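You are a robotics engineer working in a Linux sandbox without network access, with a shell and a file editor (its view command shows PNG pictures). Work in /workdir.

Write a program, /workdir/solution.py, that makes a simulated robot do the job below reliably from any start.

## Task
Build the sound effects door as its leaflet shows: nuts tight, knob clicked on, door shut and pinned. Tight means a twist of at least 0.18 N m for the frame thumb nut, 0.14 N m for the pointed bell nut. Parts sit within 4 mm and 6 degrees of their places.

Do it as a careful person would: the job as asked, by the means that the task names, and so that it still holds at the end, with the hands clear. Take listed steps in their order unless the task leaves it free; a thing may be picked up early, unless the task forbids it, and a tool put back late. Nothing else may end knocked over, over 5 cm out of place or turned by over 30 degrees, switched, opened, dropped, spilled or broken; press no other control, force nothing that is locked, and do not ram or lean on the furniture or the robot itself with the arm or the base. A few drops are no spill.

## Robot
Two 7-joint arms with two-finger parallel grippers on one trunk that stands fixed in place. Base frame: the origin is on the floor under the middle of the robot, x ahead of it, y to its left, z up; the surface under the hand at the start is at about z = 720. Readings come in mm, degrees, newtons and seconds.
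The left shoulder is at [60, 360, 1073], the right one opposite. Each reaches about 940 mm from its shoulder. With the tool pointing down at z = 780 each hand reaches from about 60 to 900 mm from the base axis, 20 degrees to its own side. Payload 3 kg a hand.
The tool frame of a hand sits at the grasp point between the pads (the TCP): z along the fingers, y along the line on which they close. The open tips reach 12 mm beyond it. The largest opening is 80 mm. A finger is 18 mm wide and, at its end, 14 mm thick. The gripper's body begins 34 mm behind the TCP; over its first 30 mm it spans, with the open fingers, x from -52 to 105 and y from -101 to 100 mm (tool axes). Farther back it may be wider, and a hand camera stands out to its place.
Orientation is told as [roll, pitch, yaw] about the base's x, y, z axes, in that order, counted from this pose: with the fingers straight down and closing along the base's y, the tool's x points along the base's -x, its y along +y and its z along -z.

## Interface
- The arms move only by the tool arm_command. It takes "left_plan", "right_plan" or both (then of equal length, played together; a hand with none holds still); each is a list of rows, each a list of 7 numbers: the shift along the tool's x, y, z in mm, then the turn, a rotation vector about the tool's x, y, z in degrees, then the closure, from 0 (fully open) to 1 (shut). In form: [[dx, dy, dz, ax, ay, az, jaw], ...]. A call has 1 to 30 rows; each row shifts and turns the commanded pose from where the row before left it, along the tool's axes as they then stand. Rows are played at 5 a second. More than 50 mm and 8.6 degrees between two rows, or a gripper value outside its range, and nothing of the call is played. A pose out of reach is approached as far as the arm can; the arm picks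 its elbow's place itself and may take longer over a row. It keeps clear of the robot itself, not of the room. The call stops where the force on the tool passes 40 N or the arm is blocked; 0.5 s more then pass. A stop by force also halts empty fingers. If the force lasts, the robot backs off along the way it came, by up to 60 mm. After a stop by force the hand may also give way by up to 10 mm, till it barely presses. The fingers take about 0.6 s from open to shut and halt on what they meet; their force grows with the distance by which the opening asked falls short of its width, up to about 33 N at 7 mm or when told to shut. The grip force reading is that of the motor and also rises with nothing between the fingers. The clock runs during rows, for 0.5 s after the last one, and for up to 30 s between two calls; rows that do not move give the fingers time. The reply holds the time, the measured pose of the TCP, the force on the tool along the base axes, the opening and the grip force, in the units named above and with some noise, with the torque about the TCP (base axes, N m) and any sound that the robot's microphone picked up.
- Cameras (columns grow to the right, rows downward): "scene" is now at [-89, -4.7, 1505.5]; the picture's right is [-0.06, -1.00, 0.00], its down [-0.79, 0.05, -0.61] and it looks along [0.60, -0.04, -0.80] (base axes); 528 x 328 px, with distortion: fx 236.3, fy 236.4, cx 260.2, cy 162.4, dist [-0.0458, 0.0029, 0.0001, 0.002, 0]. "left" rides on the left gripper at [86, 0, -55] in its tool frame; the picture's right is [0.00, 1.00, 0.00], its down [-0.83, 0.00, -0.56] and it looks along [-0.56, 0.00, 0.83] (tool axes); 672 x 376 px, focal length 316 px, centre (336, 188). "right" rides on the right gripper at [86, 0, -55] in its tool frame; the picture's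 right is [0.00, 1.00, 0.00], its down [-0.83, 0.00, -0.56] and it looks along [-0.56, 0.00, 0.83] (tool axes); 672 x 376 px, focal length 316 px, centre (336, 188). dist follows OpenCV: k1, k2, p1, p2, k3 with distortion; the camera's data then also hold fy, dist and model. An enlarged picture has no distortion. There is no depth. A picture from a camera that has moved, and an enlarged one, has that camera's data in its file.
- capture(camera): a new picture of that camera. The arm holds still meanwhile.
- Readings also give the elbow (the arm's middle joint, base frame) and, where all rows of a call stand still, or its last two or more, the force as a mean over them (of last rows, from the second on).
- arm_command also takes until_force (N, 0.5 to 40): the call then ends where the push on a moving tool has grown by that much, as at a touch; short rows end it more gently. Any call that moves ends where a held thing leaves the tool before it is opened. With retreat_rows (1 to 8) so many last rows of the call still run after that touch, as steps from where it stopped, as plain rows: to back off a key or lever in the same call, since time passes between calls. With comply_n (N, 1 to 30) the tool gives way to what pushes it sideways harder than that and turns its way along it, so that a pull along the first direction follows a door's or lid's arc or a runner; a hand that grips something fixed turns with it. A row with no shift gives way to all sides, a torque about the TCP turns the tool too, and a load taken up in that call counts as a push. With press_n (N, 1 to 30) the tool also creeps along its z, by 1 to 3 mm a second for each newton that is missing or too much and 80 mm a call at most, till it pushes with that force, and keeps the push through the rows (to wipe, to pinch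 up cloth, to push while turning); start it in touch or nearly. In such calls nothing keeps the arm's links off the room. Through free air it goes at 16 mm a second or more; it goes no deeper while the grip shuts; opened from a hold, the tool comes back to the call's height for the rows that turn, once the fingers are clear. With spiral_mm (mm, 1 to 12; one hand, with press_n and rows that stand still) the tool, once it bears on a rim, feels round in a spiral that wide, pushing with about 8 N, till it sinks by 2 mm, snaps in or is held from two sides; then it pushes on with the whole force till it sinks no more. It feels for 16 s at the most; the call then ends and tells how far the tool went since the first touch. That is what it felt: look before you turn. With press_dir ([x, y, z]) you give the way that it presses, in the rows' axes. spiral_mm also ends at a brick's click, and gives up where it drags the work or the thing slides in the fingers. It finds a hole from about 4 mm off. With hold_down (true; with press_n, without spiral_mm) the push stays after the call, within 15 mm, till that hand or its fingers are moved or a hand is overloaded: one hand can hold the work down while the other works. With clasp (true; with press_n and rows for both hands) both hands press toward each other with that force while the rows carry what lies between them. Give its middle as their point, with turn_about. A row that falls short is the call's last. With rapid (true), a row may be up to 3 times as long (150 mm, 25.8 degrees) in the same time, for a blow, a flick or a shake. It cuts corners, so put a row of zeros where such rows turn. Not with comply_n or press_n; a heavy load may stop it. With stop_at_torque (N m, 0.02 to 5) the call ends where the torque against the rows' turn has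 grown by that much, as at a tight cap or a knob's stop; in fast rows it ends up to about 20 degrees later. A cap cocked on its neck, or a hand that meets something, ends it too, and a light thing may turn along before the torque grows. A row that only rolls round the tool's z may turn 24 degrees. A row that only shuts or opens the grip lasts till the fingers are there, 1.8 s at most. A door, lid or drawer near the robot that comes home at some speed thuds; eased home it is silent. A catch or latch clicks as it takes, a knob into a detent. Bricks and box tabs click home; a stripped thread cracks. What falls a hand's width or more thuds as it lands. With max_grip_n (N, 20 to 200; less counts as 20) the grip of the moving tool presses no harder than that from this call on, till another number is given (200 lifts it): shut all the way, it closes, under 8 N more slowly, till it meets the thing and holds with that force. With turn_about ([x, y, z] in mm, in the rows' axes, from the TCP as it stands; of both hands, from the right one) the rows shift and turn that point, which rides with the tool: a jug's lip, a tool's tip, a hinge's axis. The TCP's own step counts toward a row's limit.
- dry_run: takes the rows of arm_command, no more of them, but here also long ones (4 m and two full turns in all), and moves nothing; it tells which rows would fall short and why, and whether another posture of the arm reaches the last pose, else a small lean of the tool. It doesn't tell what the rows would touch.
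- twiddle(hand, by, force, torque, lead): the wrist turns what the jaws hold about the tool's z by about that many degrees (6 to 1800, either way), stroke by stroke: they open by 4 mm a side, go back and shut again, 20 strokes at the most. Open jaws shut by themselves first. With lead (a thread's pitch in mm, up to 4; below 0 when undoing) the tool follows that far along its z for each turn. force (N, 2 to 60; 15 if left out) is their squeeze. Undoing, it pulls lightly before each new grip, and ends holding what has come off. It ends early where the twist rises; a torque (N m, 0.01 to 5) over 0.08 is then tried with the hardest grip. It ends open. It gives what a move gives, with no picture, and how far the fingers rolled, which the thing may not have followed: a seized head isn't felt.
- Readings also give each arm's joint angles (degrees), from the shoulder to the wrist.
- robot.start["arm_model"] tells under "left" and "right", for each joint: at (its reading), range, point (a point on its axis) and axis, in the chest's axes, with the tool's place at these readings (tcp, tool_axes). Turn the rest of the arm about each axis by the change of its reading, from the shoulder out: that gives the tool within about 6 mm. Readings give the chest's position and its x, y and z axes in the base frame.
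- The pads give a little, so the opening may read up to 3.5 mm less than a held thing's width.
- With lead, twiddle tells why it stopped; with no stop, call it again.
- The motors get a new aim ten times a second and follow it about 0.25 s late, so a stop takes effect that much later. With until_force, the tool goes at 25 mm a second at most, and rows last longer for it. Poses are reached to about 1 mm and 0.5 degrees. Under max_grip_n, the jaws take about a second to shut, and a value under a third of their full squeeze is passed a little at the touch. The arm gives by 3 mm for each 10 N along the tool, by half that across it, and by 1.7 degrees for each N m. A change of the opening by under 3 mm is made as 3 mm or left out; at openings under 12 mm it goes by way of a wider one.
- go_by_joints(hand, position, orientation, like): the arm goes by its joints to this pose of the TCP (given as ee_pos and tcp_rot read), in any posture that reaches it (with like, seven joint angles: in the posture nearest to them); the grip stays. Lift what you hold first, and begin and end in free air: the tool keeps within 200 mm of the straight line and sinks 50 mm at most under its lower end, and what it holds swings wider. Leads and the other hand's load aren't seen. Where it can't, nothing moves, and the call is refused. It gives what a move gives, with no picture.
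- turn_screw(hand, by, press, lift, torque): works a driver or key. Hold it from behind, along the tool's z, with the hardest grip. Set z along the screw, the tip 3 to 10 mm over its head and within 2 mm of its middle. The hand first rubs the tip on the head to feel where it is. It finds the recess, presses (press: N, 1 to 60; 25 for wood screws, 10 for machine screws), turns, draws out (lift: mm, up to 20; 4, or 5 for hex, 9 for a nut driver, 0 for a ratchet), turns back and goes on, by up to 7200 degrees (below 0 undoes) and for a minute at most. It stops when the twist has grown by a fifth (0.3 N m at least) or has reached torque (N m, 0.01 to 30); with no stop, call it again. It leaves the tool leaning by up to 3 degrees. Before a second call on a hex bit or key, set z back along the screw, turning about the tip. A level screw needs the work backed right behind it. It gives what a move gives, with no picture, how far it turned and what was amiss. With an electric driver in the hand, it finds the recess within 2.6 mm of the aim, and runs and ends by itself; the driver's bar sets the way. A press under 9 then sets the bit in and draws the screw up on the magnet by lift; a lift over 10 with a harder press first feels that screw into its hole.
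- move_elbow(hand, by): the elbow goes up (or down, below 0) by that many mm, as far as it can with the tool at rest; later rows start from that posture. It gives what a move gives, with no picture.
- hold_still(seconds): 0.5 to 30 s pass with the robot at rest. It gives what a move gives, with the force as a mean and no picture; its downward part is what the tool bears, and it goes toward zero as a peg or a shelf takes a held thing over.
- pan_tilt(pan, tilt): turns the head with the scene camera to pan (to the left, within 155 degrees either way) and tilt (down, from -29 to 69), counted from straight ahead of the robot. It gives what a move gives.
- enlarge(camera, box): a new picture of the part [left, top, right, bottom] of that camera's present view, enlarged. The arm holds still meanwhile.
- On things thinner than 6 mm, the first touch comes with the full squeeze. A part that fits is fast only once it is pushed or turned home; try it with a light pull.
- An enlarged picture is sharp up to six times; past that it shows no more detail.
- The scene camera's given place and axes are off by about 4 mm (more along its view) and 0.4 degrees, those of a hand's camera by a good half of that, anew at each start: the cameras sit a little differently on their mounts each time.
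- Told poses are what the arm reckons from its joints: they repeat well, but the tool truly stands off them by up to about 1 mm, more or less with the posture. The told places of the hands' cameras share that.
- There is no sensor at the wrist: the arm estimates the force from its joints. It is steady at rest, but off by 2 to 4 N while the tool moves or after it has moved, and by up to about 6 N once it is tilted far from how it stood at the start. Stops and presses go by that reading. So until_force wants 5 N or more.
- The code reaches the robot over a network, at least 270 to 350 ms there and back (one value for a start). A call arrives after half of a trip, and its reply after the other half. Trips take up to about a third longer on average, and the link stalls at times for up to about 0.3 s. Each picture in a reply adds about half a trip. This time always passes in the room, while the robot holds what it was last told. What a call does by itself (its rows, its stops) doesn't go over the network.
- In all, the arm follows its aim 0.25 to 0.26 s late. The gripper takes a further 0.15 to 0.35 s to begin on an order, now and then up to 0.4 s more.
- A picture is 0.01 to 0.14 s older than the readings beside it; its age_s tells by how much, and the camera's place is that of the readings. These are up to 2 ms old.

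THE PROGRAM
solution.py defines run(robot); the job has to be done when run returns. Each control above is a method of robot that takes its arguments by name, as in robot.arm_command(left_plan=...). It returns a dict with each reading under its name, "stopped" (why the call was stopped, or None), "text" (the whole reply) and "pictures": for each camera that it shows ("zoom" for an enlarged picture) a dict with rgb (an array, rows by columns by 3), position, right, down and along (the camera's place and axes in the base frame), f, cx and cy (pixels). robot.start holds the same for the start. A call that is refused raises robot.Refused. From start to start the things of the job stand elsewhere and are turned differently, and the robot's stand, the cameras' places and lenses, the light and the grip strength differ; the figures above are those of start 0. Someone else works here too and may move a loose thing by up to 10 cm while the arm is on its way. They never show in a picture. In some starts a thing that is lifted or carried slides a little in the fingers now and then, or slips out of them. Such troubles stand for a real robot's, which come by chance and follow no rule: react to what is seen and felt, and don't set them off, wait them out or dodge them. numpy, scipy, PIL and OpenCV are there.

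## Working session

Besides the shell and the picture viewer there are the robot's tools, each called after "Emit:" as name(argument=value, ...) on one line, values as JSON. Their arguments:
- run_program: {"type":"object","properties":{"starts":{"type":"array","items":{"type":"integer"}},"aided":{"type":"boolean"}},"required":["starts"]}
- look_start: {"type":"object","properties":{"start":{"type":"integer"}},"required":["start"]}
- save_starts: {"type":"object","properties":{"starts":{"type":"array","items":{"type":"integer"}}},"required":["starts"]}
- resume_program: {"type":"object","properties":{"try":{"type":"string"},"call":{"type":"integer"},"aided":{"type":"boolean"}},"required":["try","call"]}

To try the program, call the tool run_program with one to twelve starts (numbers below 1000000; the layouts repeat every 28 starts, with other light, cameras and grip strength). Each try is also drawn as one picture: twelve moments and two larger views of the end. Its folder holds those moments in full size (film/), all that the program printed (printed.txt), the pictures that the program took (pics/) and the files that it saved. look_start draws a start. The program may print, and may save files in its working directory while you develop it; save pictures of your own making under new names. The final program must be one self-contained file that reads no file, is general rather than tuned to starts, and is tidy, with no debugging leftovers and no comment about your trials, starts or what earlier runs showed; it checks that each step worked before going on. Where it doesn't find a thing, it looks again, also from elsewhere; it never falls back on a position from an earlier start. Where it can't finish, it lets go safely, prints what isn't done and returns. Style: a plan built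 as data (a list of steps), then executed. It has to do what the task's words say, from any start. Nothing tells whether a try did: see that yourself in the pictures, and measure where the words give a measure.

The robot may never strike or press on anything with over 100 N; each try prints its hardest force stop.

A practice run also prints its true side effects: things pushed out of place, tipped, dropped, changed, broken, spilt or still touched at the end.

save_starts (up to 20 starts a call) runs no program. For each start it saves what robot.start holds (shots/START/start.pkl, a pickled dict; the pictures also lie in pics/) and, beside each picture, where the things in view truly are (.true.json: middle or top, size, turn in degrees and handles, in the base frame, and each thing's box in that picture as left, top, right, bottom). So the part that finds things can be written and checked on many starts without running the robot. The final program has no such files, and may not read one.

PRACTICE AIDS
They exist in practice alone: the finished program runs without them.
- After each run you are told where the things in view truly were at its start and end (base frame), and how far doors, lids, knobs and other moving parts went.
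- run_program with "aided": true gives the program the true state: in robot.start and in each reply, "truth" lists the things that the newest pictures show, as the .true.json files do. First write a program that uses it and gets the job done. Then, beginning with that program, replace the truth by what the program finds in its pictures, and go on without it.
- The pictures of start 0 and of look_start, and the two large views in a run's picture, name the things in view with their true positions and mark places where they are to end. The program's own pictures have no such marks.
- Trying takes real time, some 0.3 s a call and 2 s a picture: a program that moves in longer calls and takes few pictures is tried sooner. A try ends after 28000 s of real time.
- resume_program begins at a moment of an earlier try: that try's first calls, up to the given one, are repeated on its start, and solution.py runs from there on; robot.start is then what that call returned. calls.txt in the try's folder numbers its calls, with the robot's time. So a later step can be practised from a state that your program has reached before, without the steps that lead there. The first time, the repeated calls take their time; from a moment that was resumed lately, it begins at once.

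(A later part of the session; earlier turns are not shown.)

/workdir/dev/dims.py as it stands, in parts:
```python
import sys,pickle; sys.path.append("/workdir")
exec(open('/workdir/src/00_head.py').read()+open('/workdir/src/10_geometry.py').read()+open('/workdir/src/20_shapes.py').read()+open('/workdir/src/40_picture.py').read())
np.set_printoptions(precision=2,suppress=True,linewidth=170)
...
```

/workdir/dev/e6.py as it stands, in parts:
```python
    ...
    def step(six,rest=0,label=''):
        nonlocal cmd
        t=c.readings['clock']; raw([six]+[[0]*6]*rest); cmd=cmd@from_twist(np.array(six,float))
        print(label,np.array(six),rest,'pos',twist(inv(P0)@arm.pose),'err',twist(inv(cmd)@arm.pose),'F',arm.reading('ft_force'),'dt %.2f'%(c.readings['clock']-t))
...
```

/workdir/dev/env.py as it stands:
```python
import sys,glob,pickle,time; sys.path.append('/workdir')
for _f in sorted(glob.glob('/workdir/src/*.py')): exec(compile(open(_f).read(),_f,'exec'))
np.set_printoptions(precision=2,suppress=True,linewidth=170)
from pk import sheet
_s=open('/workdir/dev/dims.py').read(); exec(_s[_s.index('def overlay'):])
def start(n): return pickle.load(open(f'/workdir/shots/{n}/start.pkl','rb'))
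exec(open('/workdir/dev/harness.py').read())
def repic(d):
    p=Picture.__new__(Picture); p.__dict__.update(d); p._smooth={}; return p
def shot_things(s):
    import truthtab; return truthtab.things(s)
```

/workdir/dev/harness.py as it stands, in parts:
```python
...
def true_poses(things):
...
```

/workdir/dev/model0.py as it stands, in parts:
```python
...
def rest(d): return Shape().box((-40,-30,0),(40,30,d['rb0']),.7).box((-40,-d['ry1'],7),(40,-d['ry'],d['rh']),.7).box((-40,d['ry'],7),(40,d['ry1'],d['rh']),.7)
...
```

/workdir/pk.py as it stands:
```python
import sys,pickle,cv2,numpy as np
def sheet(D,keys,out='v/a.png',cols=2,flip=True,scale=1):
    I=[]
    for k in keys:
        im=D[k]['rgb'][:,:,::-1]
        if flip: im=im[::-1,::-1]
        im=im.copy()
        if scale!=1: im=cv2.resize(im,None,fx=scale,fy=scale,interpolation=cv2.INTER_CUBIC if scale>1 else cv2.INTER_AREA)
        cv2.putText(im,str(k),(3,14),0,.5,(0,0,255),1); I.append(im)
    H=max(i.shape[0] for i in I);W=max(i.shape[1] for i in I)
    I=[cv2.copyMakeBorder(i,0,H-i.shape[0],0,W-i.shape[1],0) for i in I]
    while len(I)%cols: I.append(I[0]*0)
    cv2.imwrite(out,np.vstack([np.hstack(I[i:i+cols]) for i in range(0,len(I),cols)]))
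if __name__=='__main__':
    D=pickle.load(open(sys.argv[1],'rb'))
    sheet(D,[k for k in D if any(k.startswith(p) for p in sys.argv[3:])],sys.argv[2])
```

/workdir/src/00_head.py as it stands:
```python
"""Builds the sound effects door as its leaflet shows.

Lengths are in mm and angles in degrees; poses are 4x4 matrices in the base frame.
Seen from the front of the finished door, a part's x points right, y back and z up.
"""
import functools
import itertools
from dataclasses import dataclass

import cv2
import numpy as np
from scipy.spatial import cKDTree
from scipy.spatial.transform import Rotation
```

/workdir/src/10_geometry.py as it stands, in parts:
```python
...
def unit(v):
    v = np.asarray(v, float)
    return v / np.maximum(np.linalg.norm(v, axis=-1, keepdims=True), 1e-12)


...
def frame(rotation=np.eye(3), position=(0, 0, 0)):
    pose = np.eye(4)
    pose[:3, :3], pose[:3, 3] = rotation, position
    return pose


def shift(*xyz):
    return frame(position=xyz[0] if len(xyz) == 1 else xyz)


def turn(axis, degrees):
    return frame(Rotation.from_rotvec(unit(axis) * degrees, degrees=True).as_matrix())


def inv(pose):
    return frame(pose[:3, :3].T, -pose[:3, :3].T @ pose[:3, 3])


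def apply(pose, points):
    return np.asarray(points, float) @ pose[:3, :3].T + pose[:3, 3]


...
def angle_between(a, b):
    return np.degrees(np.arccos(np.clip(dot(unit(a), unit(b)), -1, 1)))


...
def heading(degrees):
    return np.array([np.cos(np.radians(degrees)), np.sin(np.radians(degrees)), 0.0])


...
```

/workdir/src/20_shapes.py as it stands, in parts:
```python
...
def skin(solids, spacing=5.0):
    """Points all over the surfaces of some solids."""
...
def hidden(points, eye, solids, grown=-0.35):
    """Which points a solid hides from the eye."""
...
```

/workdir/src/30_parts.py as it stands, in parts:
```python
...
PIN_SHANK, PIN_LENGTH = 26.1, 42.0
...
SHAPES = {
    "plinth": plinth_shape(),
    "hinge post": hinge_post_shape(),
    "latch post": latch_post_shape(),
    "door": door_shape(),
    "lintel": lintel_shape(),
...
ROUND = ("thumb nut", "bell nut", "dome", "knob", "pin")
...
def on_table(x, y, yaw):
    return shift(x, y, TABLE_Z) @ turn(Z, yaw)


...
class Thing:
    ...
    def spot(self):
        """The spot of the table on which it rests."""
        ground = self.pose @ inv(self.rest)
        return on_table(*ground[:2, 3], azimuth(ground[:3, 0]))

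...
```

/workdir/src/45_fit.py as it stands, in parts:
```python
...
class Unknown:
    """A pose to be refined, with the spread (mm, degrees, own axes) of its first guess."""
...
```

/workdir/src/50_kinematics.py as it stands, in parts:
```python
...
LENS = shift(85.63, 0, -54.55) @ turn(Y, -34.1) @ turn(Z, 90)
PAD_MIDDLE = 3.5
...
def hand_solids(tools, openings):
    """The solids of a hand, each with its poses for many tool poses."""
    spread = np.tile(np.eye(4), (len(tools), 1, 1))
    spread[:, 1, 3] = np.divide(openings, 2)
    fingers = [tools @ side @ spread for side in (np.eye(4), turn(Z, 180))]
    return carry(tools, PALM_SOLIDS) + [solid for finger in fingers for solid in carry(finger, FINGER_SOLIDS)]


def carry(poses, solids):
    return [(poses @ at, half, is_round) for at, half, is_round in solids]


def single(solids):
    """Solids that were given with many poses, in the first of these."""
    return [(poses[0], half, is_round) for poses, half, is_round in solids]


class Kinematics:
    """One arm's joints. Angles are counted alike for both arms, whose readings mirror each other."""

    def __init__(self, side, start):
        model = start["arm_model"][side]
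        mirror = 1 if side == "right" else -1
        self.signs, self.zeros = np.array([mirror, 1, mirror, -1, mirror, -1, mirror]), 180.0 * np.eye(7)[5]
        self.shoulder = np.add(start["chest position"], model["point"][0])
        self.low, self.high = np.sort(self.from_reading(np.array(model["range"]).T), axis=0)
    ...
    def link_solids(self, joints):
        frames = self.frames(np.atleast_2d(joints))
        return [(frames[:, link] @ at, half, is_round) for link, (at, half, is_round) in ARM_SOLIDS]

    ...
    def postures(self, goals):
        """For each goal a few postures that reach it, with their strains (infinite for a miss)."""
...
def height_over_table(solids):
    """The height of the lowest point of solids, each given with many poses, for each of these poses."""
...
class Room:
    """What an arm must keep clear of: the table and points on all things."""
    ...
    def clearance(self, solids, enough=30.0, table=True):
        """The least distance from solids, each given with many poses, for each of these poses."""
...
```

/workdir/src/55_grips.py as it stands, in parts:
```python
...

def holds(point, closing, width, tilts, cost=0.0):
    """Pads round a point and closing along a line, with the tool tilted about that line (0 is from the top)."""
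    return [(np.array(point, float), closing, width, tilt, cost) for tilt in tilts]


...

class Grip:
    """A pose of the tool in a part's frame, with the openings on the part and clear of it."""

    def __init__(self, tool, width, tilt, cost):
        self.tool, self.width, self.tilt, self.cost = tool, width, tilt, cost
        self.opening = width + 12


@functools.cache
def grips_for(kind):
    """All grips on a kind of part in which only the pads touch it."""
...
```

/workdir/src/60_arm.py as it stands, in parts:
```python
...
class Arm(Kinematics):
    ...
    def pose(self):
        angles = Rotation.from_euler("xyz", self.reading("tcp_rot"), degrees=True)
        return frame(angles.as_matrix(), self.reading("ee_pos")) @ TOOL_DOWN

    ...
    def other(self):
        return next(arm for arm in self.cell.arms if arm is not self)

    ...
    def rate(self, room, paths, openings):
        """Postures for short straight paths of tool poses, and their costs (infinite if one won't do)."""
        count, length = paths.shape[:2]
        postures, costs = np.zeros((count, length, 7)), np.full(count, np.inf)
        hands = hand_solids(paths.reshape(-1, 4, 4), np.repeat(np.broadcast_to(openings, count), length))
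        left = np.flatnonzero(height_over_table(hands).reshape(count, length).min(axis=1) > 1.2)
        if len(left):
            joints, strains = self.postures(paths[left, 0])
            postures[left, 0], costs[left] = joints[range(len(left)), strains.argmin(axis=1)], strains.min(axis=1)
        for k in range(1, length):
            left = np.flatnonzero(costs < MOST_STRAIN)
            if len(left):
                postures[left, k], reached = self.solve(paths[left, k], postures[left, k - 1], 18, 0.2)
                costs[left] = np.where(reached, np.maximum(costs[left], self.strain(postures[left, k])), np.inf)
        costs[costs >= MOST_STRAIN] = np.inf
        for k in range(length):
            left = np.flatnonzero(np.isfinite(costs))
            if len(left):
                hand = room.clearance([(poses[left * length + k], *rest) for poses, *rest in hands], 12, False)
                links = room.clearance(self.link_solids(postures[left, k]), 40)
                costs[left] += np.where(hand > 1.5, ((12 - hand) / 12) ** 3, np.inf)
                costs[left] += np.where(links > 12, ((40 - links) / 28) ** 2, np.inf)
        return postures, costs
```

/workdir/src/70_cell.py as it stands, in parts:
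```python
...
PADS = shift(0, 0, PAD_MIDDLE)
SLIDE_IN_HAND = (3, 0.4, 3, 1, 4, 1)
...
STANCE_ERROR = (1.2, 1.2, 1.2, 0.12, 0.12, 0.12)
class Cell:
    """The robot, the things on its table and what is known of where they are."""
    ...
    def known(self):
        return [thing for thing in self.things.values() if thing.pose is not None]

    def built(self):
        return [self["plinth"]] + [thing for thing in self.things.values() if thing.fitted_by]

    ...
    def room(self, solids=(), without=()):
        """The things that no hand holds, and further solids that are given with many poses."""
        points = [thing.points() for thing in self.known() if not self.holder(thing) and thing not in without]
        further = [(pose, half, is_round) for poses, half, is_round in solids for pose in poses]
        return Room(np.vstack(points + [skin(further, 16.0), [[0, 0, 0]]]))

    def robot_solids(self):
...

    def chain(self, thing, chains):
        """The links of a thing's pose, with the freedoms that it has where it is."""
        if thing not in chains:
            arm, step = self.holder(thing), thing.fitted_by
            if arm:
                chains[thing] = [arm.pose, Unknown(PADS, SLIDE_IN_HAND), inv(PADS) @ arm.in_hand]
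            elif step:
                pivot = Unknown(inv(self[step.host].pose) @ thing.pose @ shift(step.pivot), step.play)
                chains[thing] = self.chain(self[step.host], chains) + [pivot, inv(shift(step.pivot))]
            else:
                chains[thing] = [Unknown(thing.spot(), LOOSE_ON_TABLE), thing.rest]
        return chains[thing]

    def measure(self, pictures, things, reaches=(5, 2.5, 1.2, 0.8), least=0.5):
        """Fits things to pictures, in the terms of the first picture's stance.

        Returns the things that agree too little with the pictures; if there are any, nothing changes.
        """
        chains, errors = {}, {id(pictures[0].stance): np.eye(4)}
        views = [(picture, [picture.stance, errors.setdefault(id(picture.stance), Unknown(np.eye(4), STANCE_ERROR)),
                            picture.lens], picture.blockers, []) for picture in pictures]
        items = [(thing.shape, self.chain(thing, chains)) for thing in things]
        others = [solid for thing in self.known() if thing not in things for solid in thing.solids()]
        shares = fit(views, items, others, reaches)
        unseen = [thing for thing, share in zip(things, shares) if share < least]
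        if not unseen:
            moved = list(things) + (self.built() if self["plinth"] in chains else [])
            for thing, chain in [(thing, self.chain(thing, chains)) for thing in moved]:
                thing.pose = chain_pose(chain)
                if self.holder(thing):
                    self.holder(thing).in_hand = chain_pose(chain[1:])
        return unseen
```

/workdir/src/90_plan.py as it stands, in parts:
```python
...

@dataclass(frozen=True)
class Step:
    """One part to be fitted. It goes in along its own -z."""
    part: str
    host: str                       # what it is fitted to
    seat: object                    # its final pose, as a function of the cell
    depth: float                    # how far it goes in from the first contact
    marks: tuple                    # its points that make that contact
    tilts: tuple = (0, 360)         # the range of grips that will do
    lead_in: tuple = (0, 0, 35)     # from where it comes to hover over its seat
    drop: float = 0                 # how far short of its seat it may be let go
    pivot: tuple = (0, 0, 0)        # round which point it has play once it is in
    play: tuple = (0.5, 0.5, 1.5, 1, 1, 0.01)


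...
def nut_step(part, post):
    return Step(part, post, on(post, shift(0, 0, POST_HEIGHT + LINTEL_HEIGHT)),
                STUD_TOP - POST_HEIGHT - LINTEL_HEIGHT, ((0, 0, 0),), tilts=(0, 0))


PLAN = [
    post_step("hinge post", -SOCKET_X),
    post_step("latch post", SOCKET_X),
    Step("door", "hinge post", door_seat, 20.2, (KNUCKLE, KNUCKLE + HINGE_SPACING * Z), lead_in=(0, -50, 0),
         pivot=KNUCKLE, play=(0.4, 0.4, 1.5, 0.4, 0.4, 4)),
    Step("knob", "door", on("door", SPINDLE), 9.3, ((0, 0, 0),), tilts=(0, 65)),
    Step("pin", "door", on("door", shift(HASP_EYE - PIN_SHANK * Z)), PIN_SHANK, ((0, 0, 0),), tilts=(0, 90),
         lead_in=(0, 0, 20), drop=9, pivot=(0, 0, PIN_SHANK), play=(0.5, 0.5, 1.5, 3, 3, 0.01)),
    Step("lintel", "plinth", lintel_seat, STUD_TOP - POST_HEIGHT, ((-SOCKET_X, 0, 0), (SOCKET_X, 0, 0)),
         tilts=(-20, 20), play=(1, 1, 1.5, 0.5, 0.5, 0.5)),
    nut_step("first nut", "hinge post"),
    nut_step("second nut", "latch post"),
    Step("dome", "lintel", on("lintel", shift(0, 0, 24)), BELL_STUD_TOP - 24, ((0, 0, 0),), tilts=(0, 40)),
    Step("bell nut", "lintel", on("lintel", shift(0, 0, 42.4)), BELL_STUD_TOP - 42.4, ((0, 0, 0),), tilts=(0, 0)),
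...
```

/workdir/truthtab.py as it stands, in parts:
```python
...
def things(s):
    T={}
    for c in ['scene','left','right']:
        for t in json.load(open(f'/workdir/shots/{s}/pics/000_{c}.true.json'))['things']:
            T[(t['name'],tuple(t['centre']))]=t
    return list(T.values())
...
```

```bash
cd /workdir && cat > dev/p3.py <<'E'
exec(open('/workdir/dev/env.py').read())
class Fake:
    def __init__(s,n): s.start=start(n)
for n,nm in [(14,'dome'),(11,'second nut'),(22,'pin'),(7,'first nut')]:
    c=Cell(Fake(n))
    for name,T in true_poses(shot_things(n)).items(): c[name].pose=T
    for st in PLAN:
        part=c[st.part]
        if st.part==nm: break
        part.pose=st.seat(c); part.fitted_by=st
    arm=c.arms[0]; room=c.room(without=[part])
    cases=list(itertools.product(grips_for(part.kind),part.symmetries))
    T=np.array([part.pose@s@g.tool for g,s in cases]); H=hand_solids(T,[g.opening for g,s in cases])
    tab=height_over_table(H)>1.2; cl=room.clearance(H,12,False); J,S=arm.postures(T)
    for i in np.flatnonzero(tab&(cl>1.5)&(S.min(1)<4))[:6]:
        q=J[i,S[i].argmin()]; H2=hand_solids(np.array([T[i]@shift(0,0,-75),shift(0,0,55)@T[i]]),cases[i][0].opening)
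        print(n,nm,cases[i][0].tilt,q.round(),S[i].min().round(2),cl[i].round(),room.clearance(H2,12,False),[int(room.clearance([s],40)[0]) for s in arm.link_solids(q)],arm.postures((T[i]@shift(0,0,-75))[None])[1].min().round(2))
print(arm.low,arm.high)
E
python3 dev/p3.py
```

```text
14 dome 20 [  -9.   77.    1.  -47.  -23.  134. -112.] 1.87 12.0 [12. 12.] [40, 40, 40, 0, 6, 40] 1.12
14 dome 20 [ -1.  73. -16. -60.  11. 149. 201.] 1.72 12.0 [12. 12.] [40, 40, 40, 18, 9, 12] 1.42
14 dome 20 [-12.  71.   1. -62.   5. 152. 167.] 0.25 12.0 [12. 12.] [40, 40, 40, -12, -15, 6] 0.2
14 dome 20 [-16.  74.   5. -54.  15. 142. 128.] 0.23 12.0 [12. 12.] [40, 40, 40, -26, -10, 31] 0.17
14 dome 20 [ -6.  77.  -7. -48. -14. 135.  65.] 0.34 12.0 [12. 12.] [40, 40, 40, 8, 11, 40] 0.12
14 dome 20 [ -8.  72.  -5. -60.  -7. 149.  30.] 0.14 12.0 [12. 12.] [40, 40, 40, 0, -4, 16] 0.09
11 second nut 0 [-16.  56.  -2. -83.   3. 139. -76.] 0.11 6.0 [-2.08 -2.08] [40, 40, 40, -51, -33, -2] 0.09
11 second nut 0 [ -22.   56.    5.  -83.   -6.  139. -101.] 0.38 9.0 [1.65 1.65] [40, 40, 40, -51, -33, -2] 0.4
11 second nut 0 [-11.  57.  -8. -83.  11. 139. 190.] 0.38 12.0 [12. 12.] [40, 40, 40, -51, -33, -2] 0.39
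11 second nut 0 [-16.  56.  -2. -83.   3. 139. 164.] 0.19 9.0 [10.47 10.47] [40, 40, 40, -51, -33, -2] 0.17
11 second nut 0 [-16.  56.  -3. -83.   3. 139. 104.] 0.13 6.0 [-2.08 -2.08] [40, 40, 40, -51, -33, -2] 0.11
11 second nut 0 [-15.  56.  -3. -83.   4. 139.  73.] 0.11 9.0 [1.65 1.65] [40, 40, 40, -51, -33, -2] 0.09
22 pin 115 [-34.  69.   6. -62.  26. 141. 101.] 0.21 5.0 [12. 12.] [40, 40, 40, -22, -20, 23] 0.17
22 pin 115 [-34.  69.   6. -62.  26. 142. -79.] 0.19 5.0 [12. 12.] [40, 40, 40, -22, -20, 23] 0.16
7 first nut 20 [-13.  79.  -6. -42. -16. 124. -95.] 0.77 6.0 [12. 12.] [40, 40, 40, -10, -5, 40] 0.16
7 first nut 20 [-20.  68.   2. -67.  11. 153. 151.] 0.23 3.0 [12. 12.] [40, 40, 40, -46, -33, -10] 0.18
7 first nut 20 [-24.  71.   5. -58.  18. 140. 115.] 0.2 11.0 [12. 12.] [40, 40, 40, -42, -21, 25] 0.16
7 first nut 20 [-12.  79.  -8. -42. -15. 124.  85.] 0.74 6.0 [12. 12.] [40, 40, 40, -8, -4, 40] 0.15
7 first nut 20 [-12.  70.  -8. -61. -11. 145.  55.] 0.15 7.0 [ 9.4 12. ] [40, 40, 40, -17, -22, 4] 0.11
7 first nut 20 [-24.  71.   5. -58.  18. 140. -65.] 0.17 12.0 [12. 12.] [40, 40, 40, -42, -21, 25] 0.13
[-164.  -99. -164. -174. -164.    1. -119.] [164.  99. 164.  -6. 164. 213. 209.]
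```

```bash
cd /workdir && df -h /workdir /tmp | cat; du -sh runs; ls runs/007_start0/pics | head -5; sed -n 1,12p runs/007_start0/calls.txt | cut -c1-200; cat runs/007_start0/printed.txt | cut -c1-150 | head -40
```

```text
Filesystem      Size  Used Avail Use% Mounted on
/dev/vda        252G  1.7G   80G   2% /
/dev/vda        252G  1.7G   80G   2% /
164M	runs
000_left.json
000_left.png
000_right.json
000_right.png
000_scene.json
1 3.8 s arm_command
2 4.9 s arm_command
3 5.9 s arm_command
4 7.0 s arm_command
5 8.0 s arm_command
6 11.4 s arm_command
7 12.4 s arm_command
8 13.4 s arm_command
9 14.5 s arm_command
10 15.5 s arm_command
11 15.9 s capture
12 16.4 s enlarge
park [ -23.  -45.   -7. -154.   -5.  109.  -26.] dev [10. -1. -9.  0. -7. -1.  6.] [0.55 0.1 ] [0.36 0.14]  cpu 0.1
leftpl0 [ -30.   26.   -8. -107.    5.  133.  -40.] dev [ 4.  0. -5. -0.  3. -0. -2.] [0.64 0.11] [0.5  0.52]  cpu 0.1
leftpl1 [-53.  43.   1. -87.  53. 116. 108.] dev [ 14.   2. -19.   1.  12.  -8.  -4.] [0.75 0.31] [0.09 0.34] byjoints 1.6s 0.8 cpu 0.1
leftpl2 [-28.  41.  -5. -81.   4. 123. 146.] dev [  9.   1. -11.   0.   9.  -1.  -5.] [0.94 0.38] [0.31 0.33]  cpu 0.1
leftpl3 [ -25.   28.   -6. -103.    4.  131.   57.] dev [-4. -0.  5. -0. -3.  0.  2.] [0.56 0.22] [0.4  0.32]  cpu 0.1
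leftpl4 [-49.  36.  -1. -95.  51. 115.  56.] dev [-6.  0.  7. -0. -4.  2.  2.] [0.46 0.18] [0.53 0.15]  cpu 0.1
leftpl5 [ -17.   18.  -15. -134.  -15.  171.   33.] dev [-2. -0.  2. -0. -4.  1.  3.] [1.2  0.68] [0.84 0.38]  cpu 0.1
leftpl6 [-44.  36.  -2. -93.  41. 119.  73.] dev [-1. -0.  1. -0. -1.  1.  0.] [1.5  0.31] [1.1  0.54]  cpu 0.1
leftpl7 [ -57.   40.   -0. -104.   81.  119.  111.] dev [-3.  0.  3. -0. -1.  1. -0.] [1.32 0.5 ] [0.89 0.18]  cpu 0.1
nut_lo [   2.   18.   -1. -143. -111.  149.  153.] dev [ 20.   1. -19.   1.   1.   5.   3.] [0.96 0.37] [1.03 0.61] byjoints 1.6s 0.7 cpu 0.1
bnut_lo none
dome_lo [ -11.   36.   -5. -117.   -5.  184.   10.] dev [-17.   1.  12.   6. -53.  -6.  43.] [2.63 0.41] [0.53 0.35] byjoints 2.4s 0.3 cpu 0.1
hp_lo [ -2.  64.  -7. -52. -19.  97. 130.] dev [ 15.   5. -30.  -1.  28.   1. -10.] [1.41 0.27] [1.22 0.03] byjoints 1.9s 1.4 cpu 0.1
leaf [-22.  15.  -8. -97. -11. 129.  37.] dev [-8. -0.  9.  0. -2. -1.  1.] [0.92 0.38] [0.73 0.22]  cpu 0.1
door_l [ -26.   24.  -19. -116.  -37.  155.   79.] dev [-4. -0.  4.  0. -2. -0.  1.] [0.96 0.41] [0.84 0.2 ]  cpu 0.1
park [  23.  -45.    7. -154.    5.  109.   26.] dev [-6. -1.  5. -0.  4. -1. -3.] [3.22 0.32] [1.03 0.22]  cpu 0.1
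rightpl0 [  26.   22.    7. -114.   -4.  135.   36.] dev [-9.  1.  9.  0. -6. -0.  4.] [1.06 0.48] [0.37 0.13]  cpu 0.1
rightpl1 [  6.  50.   9. -74.  29.  91.  -6.] dev [-12.   2.  17.  -1. -12.   3.   6.] [0.35 0.52] [0.22 0.37] byjoints 1.6s 0.6 cpu 0.1
rightpl2 [  24.   36.    5.  -90.   -4.  126. -149.] dev [-17.   3.  22.   1. -16.  -2.   9.] [0.75 0.25] [0.27 0.13] byjoints 1.5s 2.0 cpu 0.1
rightpl3 [  49.   37.    0.  -98.  -57.  119. -105.] dev [ 8.  0. -9. -0.  5.  3. -2.] [0.67 0.19] [0.2 0.1]  cpu 0.1
rightpl4 [  37.   22.    3. -117.  -55.  137.  -50.] dev [ 18.   1. -20.  -1.   8.   5.  -5.] [0.83 0.5 ] [0.33 0.16] byjoints 1.6s 0.7 cpu 0.1
rightpl5 [  49.   29.    4. -121.  -99.  126. -102.] dev [ 1. -0. -1. -0.  0.  0.  0.] [1.06 0.29] [0.68 0.32]  cpu 0.1
rightpl6 [  37.   29.    3. -103.  -38.  125.  -66.] dev [-3.  0.  4.  0. -2. -1.  1.] [0.7  0.29] [0.38 0.13]  cpu 0.1
rightpl7 [  12.   16.   14. -134.   31.  165.  -64.] dev [-10.   1.   9.  -1.  -7.   1.   5.] [0.58 0.21] [0.42 0.25]  cpu 0.1
knob_lo none
pin_hi [  13.   28.    2. -108.   -6.  122.  -11.] dev [ 3.  0. -4.  0.  2.  0. -1.] [0.89 0.21] [0.55 0.49]  cpu 0.1
door_r [ -33.   16.   -7. -158.   79.   99.  -75.] dev [ 19.   2. -18.   1.   2.  -6.  -0.] [1.91 0.44] [0.3 0.5] byjoints 1.6s 2.3 cpu 0.1
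door_b [ -11.   -2.   -4. -138.   26.  128. -122.] dev [-4. -0.  4. -0.  0.  0. -0.] [0.8  0.52] [0.8  0.44]  cpu 0.1
lp_in [  56.   28.   11. -127.  -50.  103.  -83.] dev [-23.   5.  23.   1.  -9.  -9.   5.] [1.4  0.36] [0.88 0.5 ] byjoints 1.7s 1.3 cpu 0.1
li_lo [  29.   28.   15. -115.  -25.  118. -200.] dev [-9.  2. 10.  1. -5. -2.  3.] [0.43 0.4 ] [0.12 0.31]  cpu 0.1
park [ -23.  -45.   -7. -154.   -5.  109.  -26.] dev [-1.  0.  1. -0.  1.  0. -1.] [1.94 0.33] [0.79 0.33]  cpu 0.1
```

```bash
cd /workdir && python3 - <<'E'
s=open('src/55_grips.py').read()
a=s.index('def holds'); 
s=s[:a]+'''def holds(point, closing, width, tilts, cost=0.0, untilted=-Z):
    """Pads round a point and closing along a line, with the tool tilted about that line (0 is from the top)."""
    found = []
    for tilt, side in itertools.product(tilts, (1, -1)):
        along, across = apply(turn(closing, tilt), untilted), side * closing
        pads = frame(np.array([np.cross(across, along), across, along]).T, point)
        found.append(Grip(pads @ shift(0, 0, -PAD_MIDDLE), width, cost))
    return found


def tip_drop(tilt):
    """How far the fingertips' lowest corner lies under the middle of the pads."""
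    return 8.5 * abs(np.cos(np.radians(tilt))) + 8.75 * abs(np.sin(np.radians(tilt)))


def upright_holds(width, tips, tilts=(0, 20, 35, 45)):
    """Holds on a round part that keep the fingertips so high over its foot."""
    return [grip for tilt in tilts for grip in holds((0, 0, tips + tip_drop(tilt)), Y, width, [tilt], tilt / 200)]


def post_holds(x, y, width, middle):
    return (holds((x, y, 151), X, width, range(-120, 121, 15))
            + holds((x, y, middle), X, width, (70, 90, 110), 0.1)
            + holds((0, -1, -17), X, 20, (90, 105, 120, 135), 0.4))


def pin_holds():
    found = holds((0, 0, 42), Y, 13.5, (0, 10, 20), 0.1)
    for tilt in (40, 50, 65, 90, 115, 130):
        found += holds((tip_drop(90 - tilt) - 4.8, 0, 35), Y, 13.5, [tilt])
    for tilt in (65, 90, 115):
        found += holds((tip_drop(90 - tilt) - 4.8, 0, 14), Y, 5.6, [tilt], 0.3)
    for tilt in (0, 20, -20, 40, -40):
        found += holds((tip_drop(tilt) - 4.8, 0, PIN_LENGTH / 2), Z, PIN_LENGTH, [tilt], 0.8, -X)
    return found


HOLDS = {
    "hinge post": post_holds(0, -1, 28, 75),
    "latch post": post_holds(-4.55, 1, 37, 45),
    "door": holds((0, 0, 146), Y, 12, (0, 15, 30, -15, -30)),
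    "lintel": [grip for x in (36, -36, 52, -52, 87, -87) for tilt in (0, 20, -20)
               for grip in holds((x, 0, 3 + tip_drop(tilt)), Y, 28, [tilt], abs(x) / 300 + abs(tilt) / 200)],
    "thumb nut": upright_holds(25.5, 3.5),
    "bell nut": upright_holds(21.5, 3.0),
    "dome": upright_holds(50, 2.0),
    "knob": upright_holds(27, 9.0, (0, 20, 35, 45, 55)),
    "pin": pin_holds(),
}


def hands_of(grips, spin=np.eye(4), back=0.0):
    tools = spin @ np.array([grip.tool for grip in grips]) @ shift(0, 0, -back)
    return hand_solids(tools, [grip.opening for grip in grips])


@functools.cache
def grips_for(kind):
    """All grips on a kind of part in which only the pads touch it."""
    clear = Room(skin(SHAPES[kind].solids, 2.5)).clearance(hands_of(HOLDS[kind]), table=False)
    return [grip for grip, room in zip(HOLDS[kind], clear) if room > 2.5]


@functools.cache
def partners(kind, first):
    """The grips in which a second hand can take a part from the first, with the part's spin between them."""
    room = Room(skin([solid for back in (0, 40) for solid in single(hands_of([first], back=back))], 6.0))
    found = {}
    for spin in (turn(Z, 90), np.eye(4)) if kind in ROUND else (np.eye(4),):
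        clear = np.min([room.clearance(hands_of(grips_for(kind), spin, back), 8, False) for back in (0, 40)], axis=0)
        found |= {grip: spin for grip, free in zip(grips_for(kind), clear) if free > 4}
    return found
'''
s=s[:s.index('def holds')]+'''class Grip:
    """A pose of the tool in a part's frame, with the openings on the part and clear of it."""

    def __init__(self, tool, width, cost):
        self.tool, self.width, self.opening, self.cost = tool, width, width + 9, cost
        self.tilt = angle_between(tool[:3, 2], -Z)


'''+s[s.index('def holds'):]
open('src/55_grips.py','w').write(s)
s=open('src/90_plan.py').read()
s=s.replace("    tilts: tuple = (0, 360)         # the range of grips that will do\n","    tilt: float = 120               # how far the tool may lean from the part's axis\n")
s=s.replace("tilts=(0, 0)","tilt=0").replace("tilts=(0, 65)","tilt=60").replace("tilts=(0, 90)","tilt=90").replace("tilts=(-20, 20)","tilt=20").replace("tilts=(0, 40)","tilt=45")
open('src/90_plan.py','w').write(s)

s=open('src/60_arm.py').read()
s=s.replace('''                links = room.clearance(self.link_solids(postures[left, k]), 40)
''','''                links = room.clearance(self.link_solids(postures[left, k]), 60)
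''').replace("np.where(links > 12, ((40 - links) / 28) ** 2, np.inf)","np.where(links > 20, ((60 - links) / 40) ** 2 / 2, np.inf)")
open('src/60_arm.py','w').write(s)
E
cat > src/75_choice.py <<'E'


# ---------------------------------------------------------------- choosing hands, grips and viewpoints

STAND_OFF, LIFT, HOVER = 75.0, 55.0, 9.0
HAND_OVER_COST, GOOD_ENOUGH = 1.0, 3.0


@dataclass(eq=False)
class Stand:
    """An arm with a grip at a part, whose axes are counted anew by a symmetry."""
    arm: Arm
    grip: Grip
    symmetry: np.ndarray = None
    postures: np.ndarray = None
    cost: float = 0.0


@dataclass
class Way:
    """The stands in which a part is held in turn, and the meetings at which it changes hands."""
    stands: list
    meetings: list
    cost: float


def stands(cell, part, grips, path):
    """For each arm and grip the best stand on a path of tool poses, a function of the tool's pose in the part."""
    cases = list(itertools.product(grips, part.symmetries))
    paths = np.array([path(symmetry @ grip.tool) for grip, symmetry in cases])
    best = {}
    for arm in cell.arms:
        room = cell.room(arm.other.solids(arm.other.parked, loaded=False), without=[part])
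        postures, costs = arm.rate(room, paths, [grip.opening for grip, _ in cases])
        for i in np.argsort(-costs):
            if np.isfinite(costs[i]):
                best[arm, cases[i][0]] = Stand(arm, *cases[i], postures[i], costs[i] + cases[i][0].cost / 2)
    return list(best.values())


def picks(cell, part, pose, grips):
    return stands(cell, part, grips,
                  lambda tool: [pose @ tool @ shift(0, 0, -STAND_OFF), pose @ tool, shift(0, 0, LIFT) @ pose @ tool])


def placings(cell, step):
    part, seat = cell[step.part], step.seat(cell)
    lead_in, home = seat @ shift(0, 0, step.depth + HOVER) @ shift(step.lead_in), seat @ shift(0, 0, step.drop)
    grips = [grip for grip in grips_for(part.kind) if grip.tilt < step.tilt + 1 and abs(grip.tool[2, 1]) < 0.5]
    return stands(cell, part, grips, lambda tool: [lead_in @ tool, home @ tool, home @ tool @ shift(0, 0, -STAND_OFF)])


def meeting(cell, part, giver, taker):
    """Postures in which one stand can hand a part to another, or None."""
    spin = partners(part.kind, giver.grip)[taker.grip]
    tools = {giver.arm: giver.grip.tool, taker.arm: spin @ taker.grip.tool}
    middle = np.mean([tool[:3, 3] for tool in tools.values()], axis=0)
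    turns = Rotation.random(1500, random_state=0).as_matrix()
    inward = {arm: unit([0.4, -np.sign(arm.shoulder[1]), -0.8]) for arm in tools}
    awkward = sum(angle_between(turns @ tool[:3, 2], inward[arm]) ** 2 for arm, tool in tools.items())
    turned = np.array([frame(rotation) @ shift(-middle) for rotation in turns[np.argsort(awkward)[:40]]])
    room = cell.room(without=[part])
    for z, x, y in itertools.product((890, 970, 1070), (430, 520), (0, 130, -130)):
        poses = shift(x, y, z) @ turned
        poses = poses[room.clearance(carry(poses, part.shape.solids), 40) >= 40]
        if not len(poses):
            continue
        rated = [arm.rate(room, np.stack([poses @ tool @ shift(0, 0, -STAND_OFF), poses @ tool], axis=1), 60)
                 for arm, tool in tools.items()]
        costs = rated[0][1] + rated[1][1]
        for i in np.argsort(costs)[:4]:
            if costs[i] < 1.5 and arms_apart(giver.arm, rated[0][0][i], rated[1][0][i]):
                return rated[0][0][i], rated[1][0][i], spin
    return None


def arms_apart(arm, postures, others):
    """Whether each arm's links keep well clear of the whole other arm."""
    return all(Room(skin(every(a.solids(own, loaded=False)), 25.0)).clearance(a.other.link_solids(theirs), 40).min() >= 40
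               for a, own, theirs in ((arm, postures, others), (arm.other, others, postures)))


def best_way(cell, part, starts, ends):
    """The cheapest way from one of the starts to one of the ends, with up to two changes of hands."""
    ways = [Way([start, end], [], start.cost + end.cost) for start in starts for end in ends
            if start.arm is end.arm and start.grip is end.grip]
    best = min(ways, key=lambda way: way.cost, default=Way([], [], np.inf))
    chains = []
    for start, end in itertools.product(starts, ends):
        cost = start.cost + end.cost + HAND_OVER_COST
        if cost < best.cost and start.arm is not end.arm and end.grip in partners(part.kind, start.grip):
            chains.append(Way([start, end], [], cost))
        if cost + HAND_OVER_COST < best.cost and start.arm is end.arm:
            between = [grip for grip in partners(part.kind, start.grip) if grip in partners(part.kind, end.grip)]
            chains += [Way([start, Stand(start.arm.other, grip), end], [], cost + HAND_OVER_COST + grip.cost)
                       for grip in between if end.grip in partners(part.kind, grip)]
    for way in sorted(chains, key=lambda way: way.cost)[:5]:
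        way.meetings = [meeting(cell, part, *pair) for pair in zip(way.stands, way.stands[1:])]
        if all(way.meetings):
            return way
    return best


def way_to_fit(cell, step):
    part = cell[step.part]
    return best_way(cell, part, picks(cell, part, part.pose, grips_for(part.kind)), placings(cell, step))


@contextlib.contextmanager
def supposing(things):
    """Whatever is done to the poses of these things meanwhile is undone afterwards."""
    kept = [(thing, thing.pose) for thing in things]
    try:
        yield
    finally:
        for thing, pose in kept:
            thing.pose = pose


@contextlib.contextmanager
def foreseeing(cell, step):
    """The table as it will be when this step's turn has come."""
    with supposing(cell.things.values()):
        for earlier in PLAN[:PLAN.index(step)]:
            if not cell[earlier.part].fitted_by:
                cell[earlier.part].pose = earlier.seat(cell)
        yield


def free_spots(cell, part):
    """Poses in which a part could rest on the bare table, the roomiest and handiest first."""
    yaws = [0] if part.kind in ROUND and abs(part.rest[2, 2]) > 0.9 else range(0, 360, 30)
    spots = np.array([on_table(x, y, yaw) for x in range(340, 760, 25) for y in range(-500, 501, 25) for yaw in yaws])
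    outline = apply(part.rest, part.skin[::max(1, len(part.skin) // 40)]) * (1, 1, 0)
    points = np.einsum("nij,kj->nki", spots[:, :3, :3], outline) + spots[:, None, :3, 3]
    others = np.vstack([thing.points()[::3] for thing in cell.known() if thing is not part])
    room = cKDTree(others[:, :2]).query(points[..., :2], distance_upper_bound=70)[0].min(axis=1)
    to_plinth = np.linalg.norm(spots[:, :2, 3] - cell["plinth"].pose[:2, 3], axis=1)
    costs = (np.maximum(70 - room, 0) / 30 + np.maximum(230 - to_plinth, 0) / 60
             + np.hypot(spots[:, 0, 3] - 480, spots[:, 1, 3] / 2) / 150)
    costs += np.random.default_rng(0).uniform(0, 0.6, len(costs))
    usable = np.flatnonzero((room > 22) & cell.bare(points).all(axis=1))
    return spots[usable[np.argsort(costs[usable])]] @ part.rest


def way_to_better_spot(cell, step):
    """A way to a spot from which the part can be fitted when its turn has come, and that spot."""
    part = cell[step.part]
    starts = picks(cell, part, part.pose, grips_for(part.kind))
    with foreseeing(cell, step):
        ends = placings(cell, step)
    best, least = (None, None), np.inf
    for pose in free_spots(cell, part)[:24 if starts else 0]:
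        with foreseeing(cell, step):
            later = best_way(cell, part, picks(cell, part, pose, grips_for(part.kind)), ends).cost
        if later < least:
            way = best_way(cell, part, starts, picks(cell, part, pose, grips_for(part.kind)))
            if way.cost + 2 * later < least:
                best, least = (way, pose), way.cost + 2 * later
        if least < min(start.cost for start in starts) + 2.5:
            break
    return best


def aim(target, side, elevation, distance):
    """The pose of a camera that looks at a target from a side."""
    along = -heading(side) * np.cos(np.radians(elevation)) - Z * np.sin(np.radians(elevation))
    right = heading(side + 90)
    return frame(np.array([right, np.cross(along, right), along]).T, target - distance * along)


def viewpoint(cell, arm, eyes, costs, keep_off):
    """The best posture for one of the camera poses, turned any way about its view, and its cost."""
    order = np.argsort(costs)
    order = order[np.isfinite(np.take(costs, order))]
    room, rolls = cell.room(keep_off), [turn(Z, roll) @ inv(LENS) for roll in range(0, 360, 45)]
    best, least = None, np.inf
    for first in range(0, len(order), 12):
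        if costs[order[first]] + 0.4 > least:
            break
        batch = np.repeat(order[first:first + 12], len(rolls))
        tools = np.array([eyes[i] @ rolls[k % len(rolls)] for k, i in enumerate(batch)])
        roomy = np.flatnonzero(room.clearance(hand_solids(tools, 80), 35) >= 35)
        if len(roomy):
            postures, rated = arm.rate(room, tools[roomy, None], 80)
            rated += np.take(costs, batch[roomy]) + np.abs(postures[:, 0] - arm.joints).max(axis=1) / 400
            if rated.min() < least:
                best, least = postures[rated.argmin(), 0], rated.min()
    return best, least


def watch_post(cell, step, stand):
    """A posture in which the other hand sees where a hovering part meets its place, from another side."""
    worker, part = stand.arm, cell[step.part]
    with supposing([part]):
        part.pose = step.seat(cell) @ shift(0, 0, step.depth + HOVER) @ stand.symmetry
        tool, groups = part.pose @ inv(worker.in_hand), []
        for mark in apply(part.pose, step.marks):
            for points in (part.points(), np.vstack([thing.points() for thing in cell.built()])):
                groups.append(points[np.argsort(np.linalg.norm(points - mark, axis=1))[:60]])
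        solids = [solid for thing in cell.known() for solid in thing.solids()]
    solids += single(hand_solids(tool[None], worker.opening) + worker.link_solids(stand.postures[1]))
    points = np.vstack(groups)
    middle = points.mean(axis=0)
    own_view = unit(middle - (tool @ LENS)[:3, 3])
    eyes, costs = [], []
    for side, elevation in itertools.product(range(0, 360, 20), (12, 25, 40, 55)):
        eye = aim(middle, side, elevation, 230)
        shown = 1 - hidden(points, eye[:3, 3], solids, -0.8).reshape(len(groups), -1).mean(axis=1).max()
        cost = 4 * max(0.45 - shown, 0) + abs(eye[:3, 2] @ own_view) ** 4 if shown > 0.08 else np.inf
        eyes += [eye, eye @ shift(0, 0, -90)]
        costs += [cost, cost + 0.3]
    return viewpoint(cell, worker.other, eyes, costs, worker.solids(stand.postures))[0]
E
python3 - <<'E'
import re
s=open('/workdir/src/00_head.py').read().replace("import functools","import contextlib\nimport functools"); open('/workdir/src/00_head.py','w').write(s)
s=open('/workdir/src/50_kinematics.py').read()
s=s.replace('''class Kinematics:''','''def every(solids):
    return [(pose, half, is_round) for poses, half, is_round in solids for pose in poses]


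class Kinematics:''')
open('/workdir/src/50_kinematics.py','w').write(s)
s=open('/workdir/src/70_cell.py').read()
s=s.replace('''        further = [(pose, half, is_round) for poses, half, is_round in solids for pose in poses]
        return Room(np.vstack(points + [skin(further, 16.0), [[0, 0, 0]]]))
''','''        return Room(np.vstack(points + [skin(every(solids), 16.0), [[0, 0, 0]]]))
''')
s=s.replace('''    def chain(self, thing, chains):''','''    def chain(self, thing, chains, camera):''').replace("self.chain(thing, chains)","self.chain(thing, chains, camera)").replace("self.chain(self[step.host], chains)","self.chain(self[step.host], chains, camera)")
s=s.replace('''                chains[thing] = [arm.pose, Unknown(PADS, SLIDE_IN_HAND), inv(PADS) @ arm.in_hand]''','''                slide = np.add(SLIDE_IN_HAND, 0 if camera == arm.side else STANCE_ERROR)
                chains[thing] = [arm.pose, Unknown(PADS, slide), inv(PADS) @ arm.in_hand]''')
s=s.replace("        chains, errors = {}, {id(pictures[0].stance): np.eye(4)}","        camera, chains, errors = pictures[0].camera, {}, {id(pictures[0].stance): np.eye(4)}")
open('/workdir/src/70_cell.py','w').write(s)
s=open('/workdir/src/90_plan.py').read()
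s=s.replace("@dataclass(frozen=True)","@dataclass(eq=False)")
open('/workdir/src/90_plan.py','w').write(s)
E
cat >> dev/harness.py <<'E'
def hull_bare(cell):
    from scipy.spatial import Delaunay
    D=Delaunay(np.vstack([t.points()[::10,:2] for t in cell.known()]))
    cell.bare=lambda p:D.find_simplex(p[...,:2])>=0
def wtxt(w): return '>'.join(f'{s.arm.side[0]}{s.grip.tilt:.0f}'+(f'@{s.grip.tool[2,3]:.0f}' if s.grip.tool[2,3]>40 or s.grip.tool[2,3]<0 else '') for s in (w.stands if w.meetings else w.stands[:1]))+f' {w.cost:.1f}'
E
cat > dev/p1.py <<'E'
exec(open('/workdir/dev/env.py').read())
class Fake:
    def __init__(s,n): s.start=start(n)
for n in map(int,sys.argv[1:]):
    c=Cell(Fake(n))
    for name,T in true_poses(shot_things(n)).items(): c[name].pose=T
    hull_bare(c); out=[];t=time.process_time(); mv=[]
    for st in PLAN:
        part=c[st.part]
        if part.pose is None: continue
        with foreseeing(c,st): w=way_to_fit(c,st)
        if w.cost>GOOD_ENOUGH:
            w2,pose=way_to_better_spot(c,st)
            mv.append(f'[{st.part} {w.cost:.1f}: '+(wtxt(w2)+f' to {pose[:2,3].round()}]' if w2 else 'NONE]'))
            if w2: part.pose=pose
    for st in PLAN:
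        part=c[st.part]
        if part.pose is None: continue
        out.append(wtxt(way_to_fit(c,st)))
        part.pose=st.seat(c); part.fitted_by=st
    print(f'{n:2d}',' | '.join(out),'\n     ',*mv,'%.0fs'%(time.process_time()-t),flush=True)
E
(python3 dev/p1.py $(seq 0 13) > /tmp/o1 2>&1 & python3 dev/p1.py $(seq 14 27) > /tmp/o2 2>&1; wait); cat /tmp/o1 /tmp/o2
```

```text
 0 l90@151 1.0 | l90@45>r45@153 1.3 | r0@150 0.1 | r35 0.8 | r90 0.4 | r0 0.3 | l0 0.3 | r0 0.3 | l20 0.4 | l0 0.5 
      [pin 3.4: r115 0.3 to [486. 100.]] 17s
 1 l90@151>r105@-18>l45@153 2.6 | r90@45>l45@153 1.4 | l0@150 0.1 | l55 0.9 | r90>l10@45 1.6 | l0 0.3 | l0 0.3 | l0 0.3 | l35 0.4 | l0 0.7 
      [knob inf: l45 3.3 to [415.  75.]] [pin 3.2: l90 0.6 to [476.   7.]] [second nut inf: l0 0.1 to [490. 300.]] [dome inf: l20 0.6 to [665. 100.]] 34s
 2 l90@75>r105@150>l70@76 2.6 | r60@153 0.5 | l0@150 0.2 | l20 0.6 | l90 0.6 | l0 0.3 | l0 0.3 | l0 0.3 | l0 0.1 | l0 0.5 
      11s
 3 l90@151 0.6 | r90@151 0.6 | r15@149 0.1 | l0 0.5 | r65 1.0 | l0 0.6 | l0 0.3 | l0 0.3 | l20 0.3 | l0 0.5 
      [pin inf: l90 1.0 to [733. -36.]] [second nut inf: l0 0.2 to [515. 250.]] 36s
 4 l90@151 0.6 | r75@152 0.6 | l0@150 0.1 | l0 0.5 | l65 0.6 | l0 0.3 | l0 0.3 | l0 0.3 | r20 0.3 | l0 0.5 
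      [pin inf: l90 1.5 to [480. 293.]] [dome inf: l0 0.3 to [540.   0.]] 14s
 5 l90@151 0.6 | l75@152 0.6 | l0@150 0.1 | l35 0.6 | r65 0.7 | l0 0.3 | l0 0.3 | l0 0.3 | l0 0.1 | r0 0.6 
      [pin inf: l90 0.7 to [480. -32.]] [bell nut inf: l20 0.8 to [340. 125.]] 18s
 6 l90@-17>r45@153 1.5 | r90@151 0.6 | r0@150 0.1 | r20 0.6 | l65 1.1 | l0 0.3 | l0 0.3 | l0 0.4 | l0 0.2 | l0 0.5 
      9s
 7 l90@-17>r45@153 1.5 | r90@151 0.5 | r0@150 0.1 | r20 0.6 | r90 0.4 | l0 0.5 | l0 0.3 | l0 0.3 | l0 0.2 | r0 1.6 
      [pin 3.6: r90 1.4 to [ 550. -132.]] [first nut inf: l20 0.4 to [415. 100.]] 12s
 8 r90@75 1.0 | l90@151 0.8 | r0@150 0.5 | r0 0.3 | r90 0.3 | r0 0.3 | r0 1.6 |  inf | r20 0.6 | r0 0.5 
      [pin inf: r115 1.0 to [ 536. -150.]] [second nut inf: NONE] 10s
 9 l90@151 0.8 | r90@151 0.4 | r0@150 0.1 | r20 0.6 | r90 0.5 | l0 0.6 | l0 0.3 | l0 0.3 | r35 0.5 | r0 0.5 
      [pin inf: l90 1.5 to [ 540. -104.]] 12s
10 l90@75>r45@153 1.4 | r90@151 0.8 | r0@150 0.1 | r20 0.6 | r90 0.4 | r0 0.5 | l0 0.3 | r0 0.3 | l0 0.2 | l0 0.5 
      [pin inf: r90 2.0 to [ 626. -332.]] [second nut inf: r0 0.2 to [415.  50.]] 16s
11 l90@-17>r105@150>l70@76 2.7 | l75@152 0.8 | l0@150 0.2 | l0 0.5 | l40 0.6 | l0 0.3 | l0 0.3 | r0 0.4 | l20 0.3 | l0 0.5 
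      [second nut inf: l0 0.2 to [490. -25.]] 12s
12 l105@-18>r105@150>l70@76 2.8 | l90@-17>r45@153 1.4 | r15@149 0.1 | r20 0.6 | r90 0.5 | r0 0.3 |  inf | r0 0.3 |  inf | l0 0.6 
      [first nut inf: NONE] [dome inf: NONE] 16s
13 l90@151 0.5 | l75@152 0.5 | r0@150 0.1 | l35 0.8 | l90 0.6 | r0 0.5 | l0 0.3 | l0 0.3 | l35 0.4 | r0 0.5 
      [dome inf: l20 1.6 to [590. -50.]] [bell nut inf: r35 1.1 to [ 615. -250.]] 14s
14 l90@75>r45@153 1.4 | l90@45>r45@153 1.6 | r15@149 0.1 | r20 0.6 | r90 0.4 | l0 0.3 | l0 0.3 | l0 0.4 | l0 0.1 | r0 0.6 
      [pin inf: l90 1.2 to [558. -64.]] [dome inf: l20 0.4 to [465. 175.]] 18s
15 l90@151 1.1 | l90@-17>r45@153 1.4 | r0@150 0.1 | r20 0.5 | r65 0.4 | r0 0.4 | l0 0.3 | l0 0.3 | l0 0.1 | l0 0.5 
      [pin inf: l90 0.8 to [ 554. -157.]] 16s
16 l90@75>r45@153 1.2 | r90@-17>l45@153 1.5 | l0@150 0.1 | r45 0.8 | r90>l10@45 1.7 | l0 0.4 | l0 0.3 | l0 0.3 | r20 0.5 | l0 0.5 
      [knob inf: l20 0.4 to [465. 200.]] [pin 3.2: l90 0.4 to [497. -39.]] 33s
17 l70@76 1.3 | l90@-17>r45@153 1.4 | r0@150 0.1 | r20 0.6 | r90>l0@46 2.5 | l0 0.3 | l0 0.3 | l0 0.4 | l0 0.1 | r0 0.6 
      [dome inf: l20 0.4 to [465. 125.]] [bell nut inf: l0 0.9 to [540. -75.]] 15s
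18 l90@151 1.4 | l90@-17>r45@153 1.5 | r15@149 0.1 | l45 0.8 | r90 0.5 | l0 0.3 | l0 0.4 | l0 0.3 | l20 0.3 | l0 0.5 
      [second nut inf: l20 0.7 to [565. 325.]] 11s
19 l90@-17>r105@150>l70@76 2.8 | l90@45>r45@153 1.3 | r15@149 0.1 | l35 1.6 | r90 0.5 | l0 0.5 | l0 0.3 | l0 0.3 | r45 1.1 | l0 0.6 
      [pin 3.7: l90 0.2 to [458.  39.]] [bell nut inf: r20 0.8 to [490.   0.]] 15s
20 l90@75>r45@153 1.3 | l90@45>r45@153 1.3 | r0@150 0.1 | r20 0.5 | r90 0.5 | r0 0.6 | l0 0.4 | r0 0.4 | l0 0.2 | l0 0.5 
      12s
21 l90@75>r45@153 1.4 | l75@152 1.2 | l0@150 0.5 | l45 0.5 | l50 0.5 | l0 0.3 | l0 0.3 | l0 0.3 | l20 0.3 | l0 0.5 
      10s
22 l90@151 1.2 | r75@152 0.7 | r0@150 0.1 | r20 0.6 | r90 0.5 | l0 0.3 | l0 0.3 | r0 0.3 | l0 0.1 | r0 0.6 
      [pin inf: r90 0.5 to [ 472. -140.]] [dome inf: l35 1.3 to [515. 150.]] [bell nut inf: l0 0.3 to [ 540. -125.]] 13s
23 l105@-18>r45@153 1.7 | l90@45>r45@153 1.3 | r15@149 0.1 | r20 0.6 |  inf | l0 0.3 | l0 0.3 | l0 0.3 | l0 0.1 | l0 0.6 
      [pin inf: NONE] [dome inf: l35 1.5 to [490. 100.]] [bell nut inf: l0 0.3 to [365.  75.]] 12s
24 l90@151 0.5 | l90@151 1.4 | l0@150 0.1 | l20 0.8 | l0 0.3 | l0 0.3 | r0 0.4 | l35 0.4 | l0 0.5 
      [knob inf: l20 0.5 to [640. -25.]] [second nut inf: l20 0.4 to [540.   0.]] 9s
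25 l90@-17>r105@150>l70@76 2.8 | l90@45>r45@153 1.3 | r15@149 0.1 | l35 0.8 | r65 0.5 | l0 0.3 | l0 0.6 | l0 0.3 | l0 0.1 | l0 0.5 
      [pin inf: l90 0.8 to [497. -64.]] 13s
26 l90@75>r45@153 1.3 | l90@-17>r45@153 1.4 | r0@150 0.1 | r0 0.4 | r90 0.6 | r0 0.3 | r0 0.3 | r0 0.4 | r35 0.4 | l0 0.5 
      [pin inf: r90 0.9 to [547. 164.]] [first nut inf: l20 0.5 to [ 540. -250.]] 12s
27 l90@75>r45@153 1.4 | l75@152 0.8 | r0@150 0.1 | l20 0.4 | l65 0.5 | l0 0.6 | r0 0.4 | l0 0.3 | l0 0.1 | l0 0.5 
      [first nut inf: l35 0.8 to [ 515. -125.]] 9s
```

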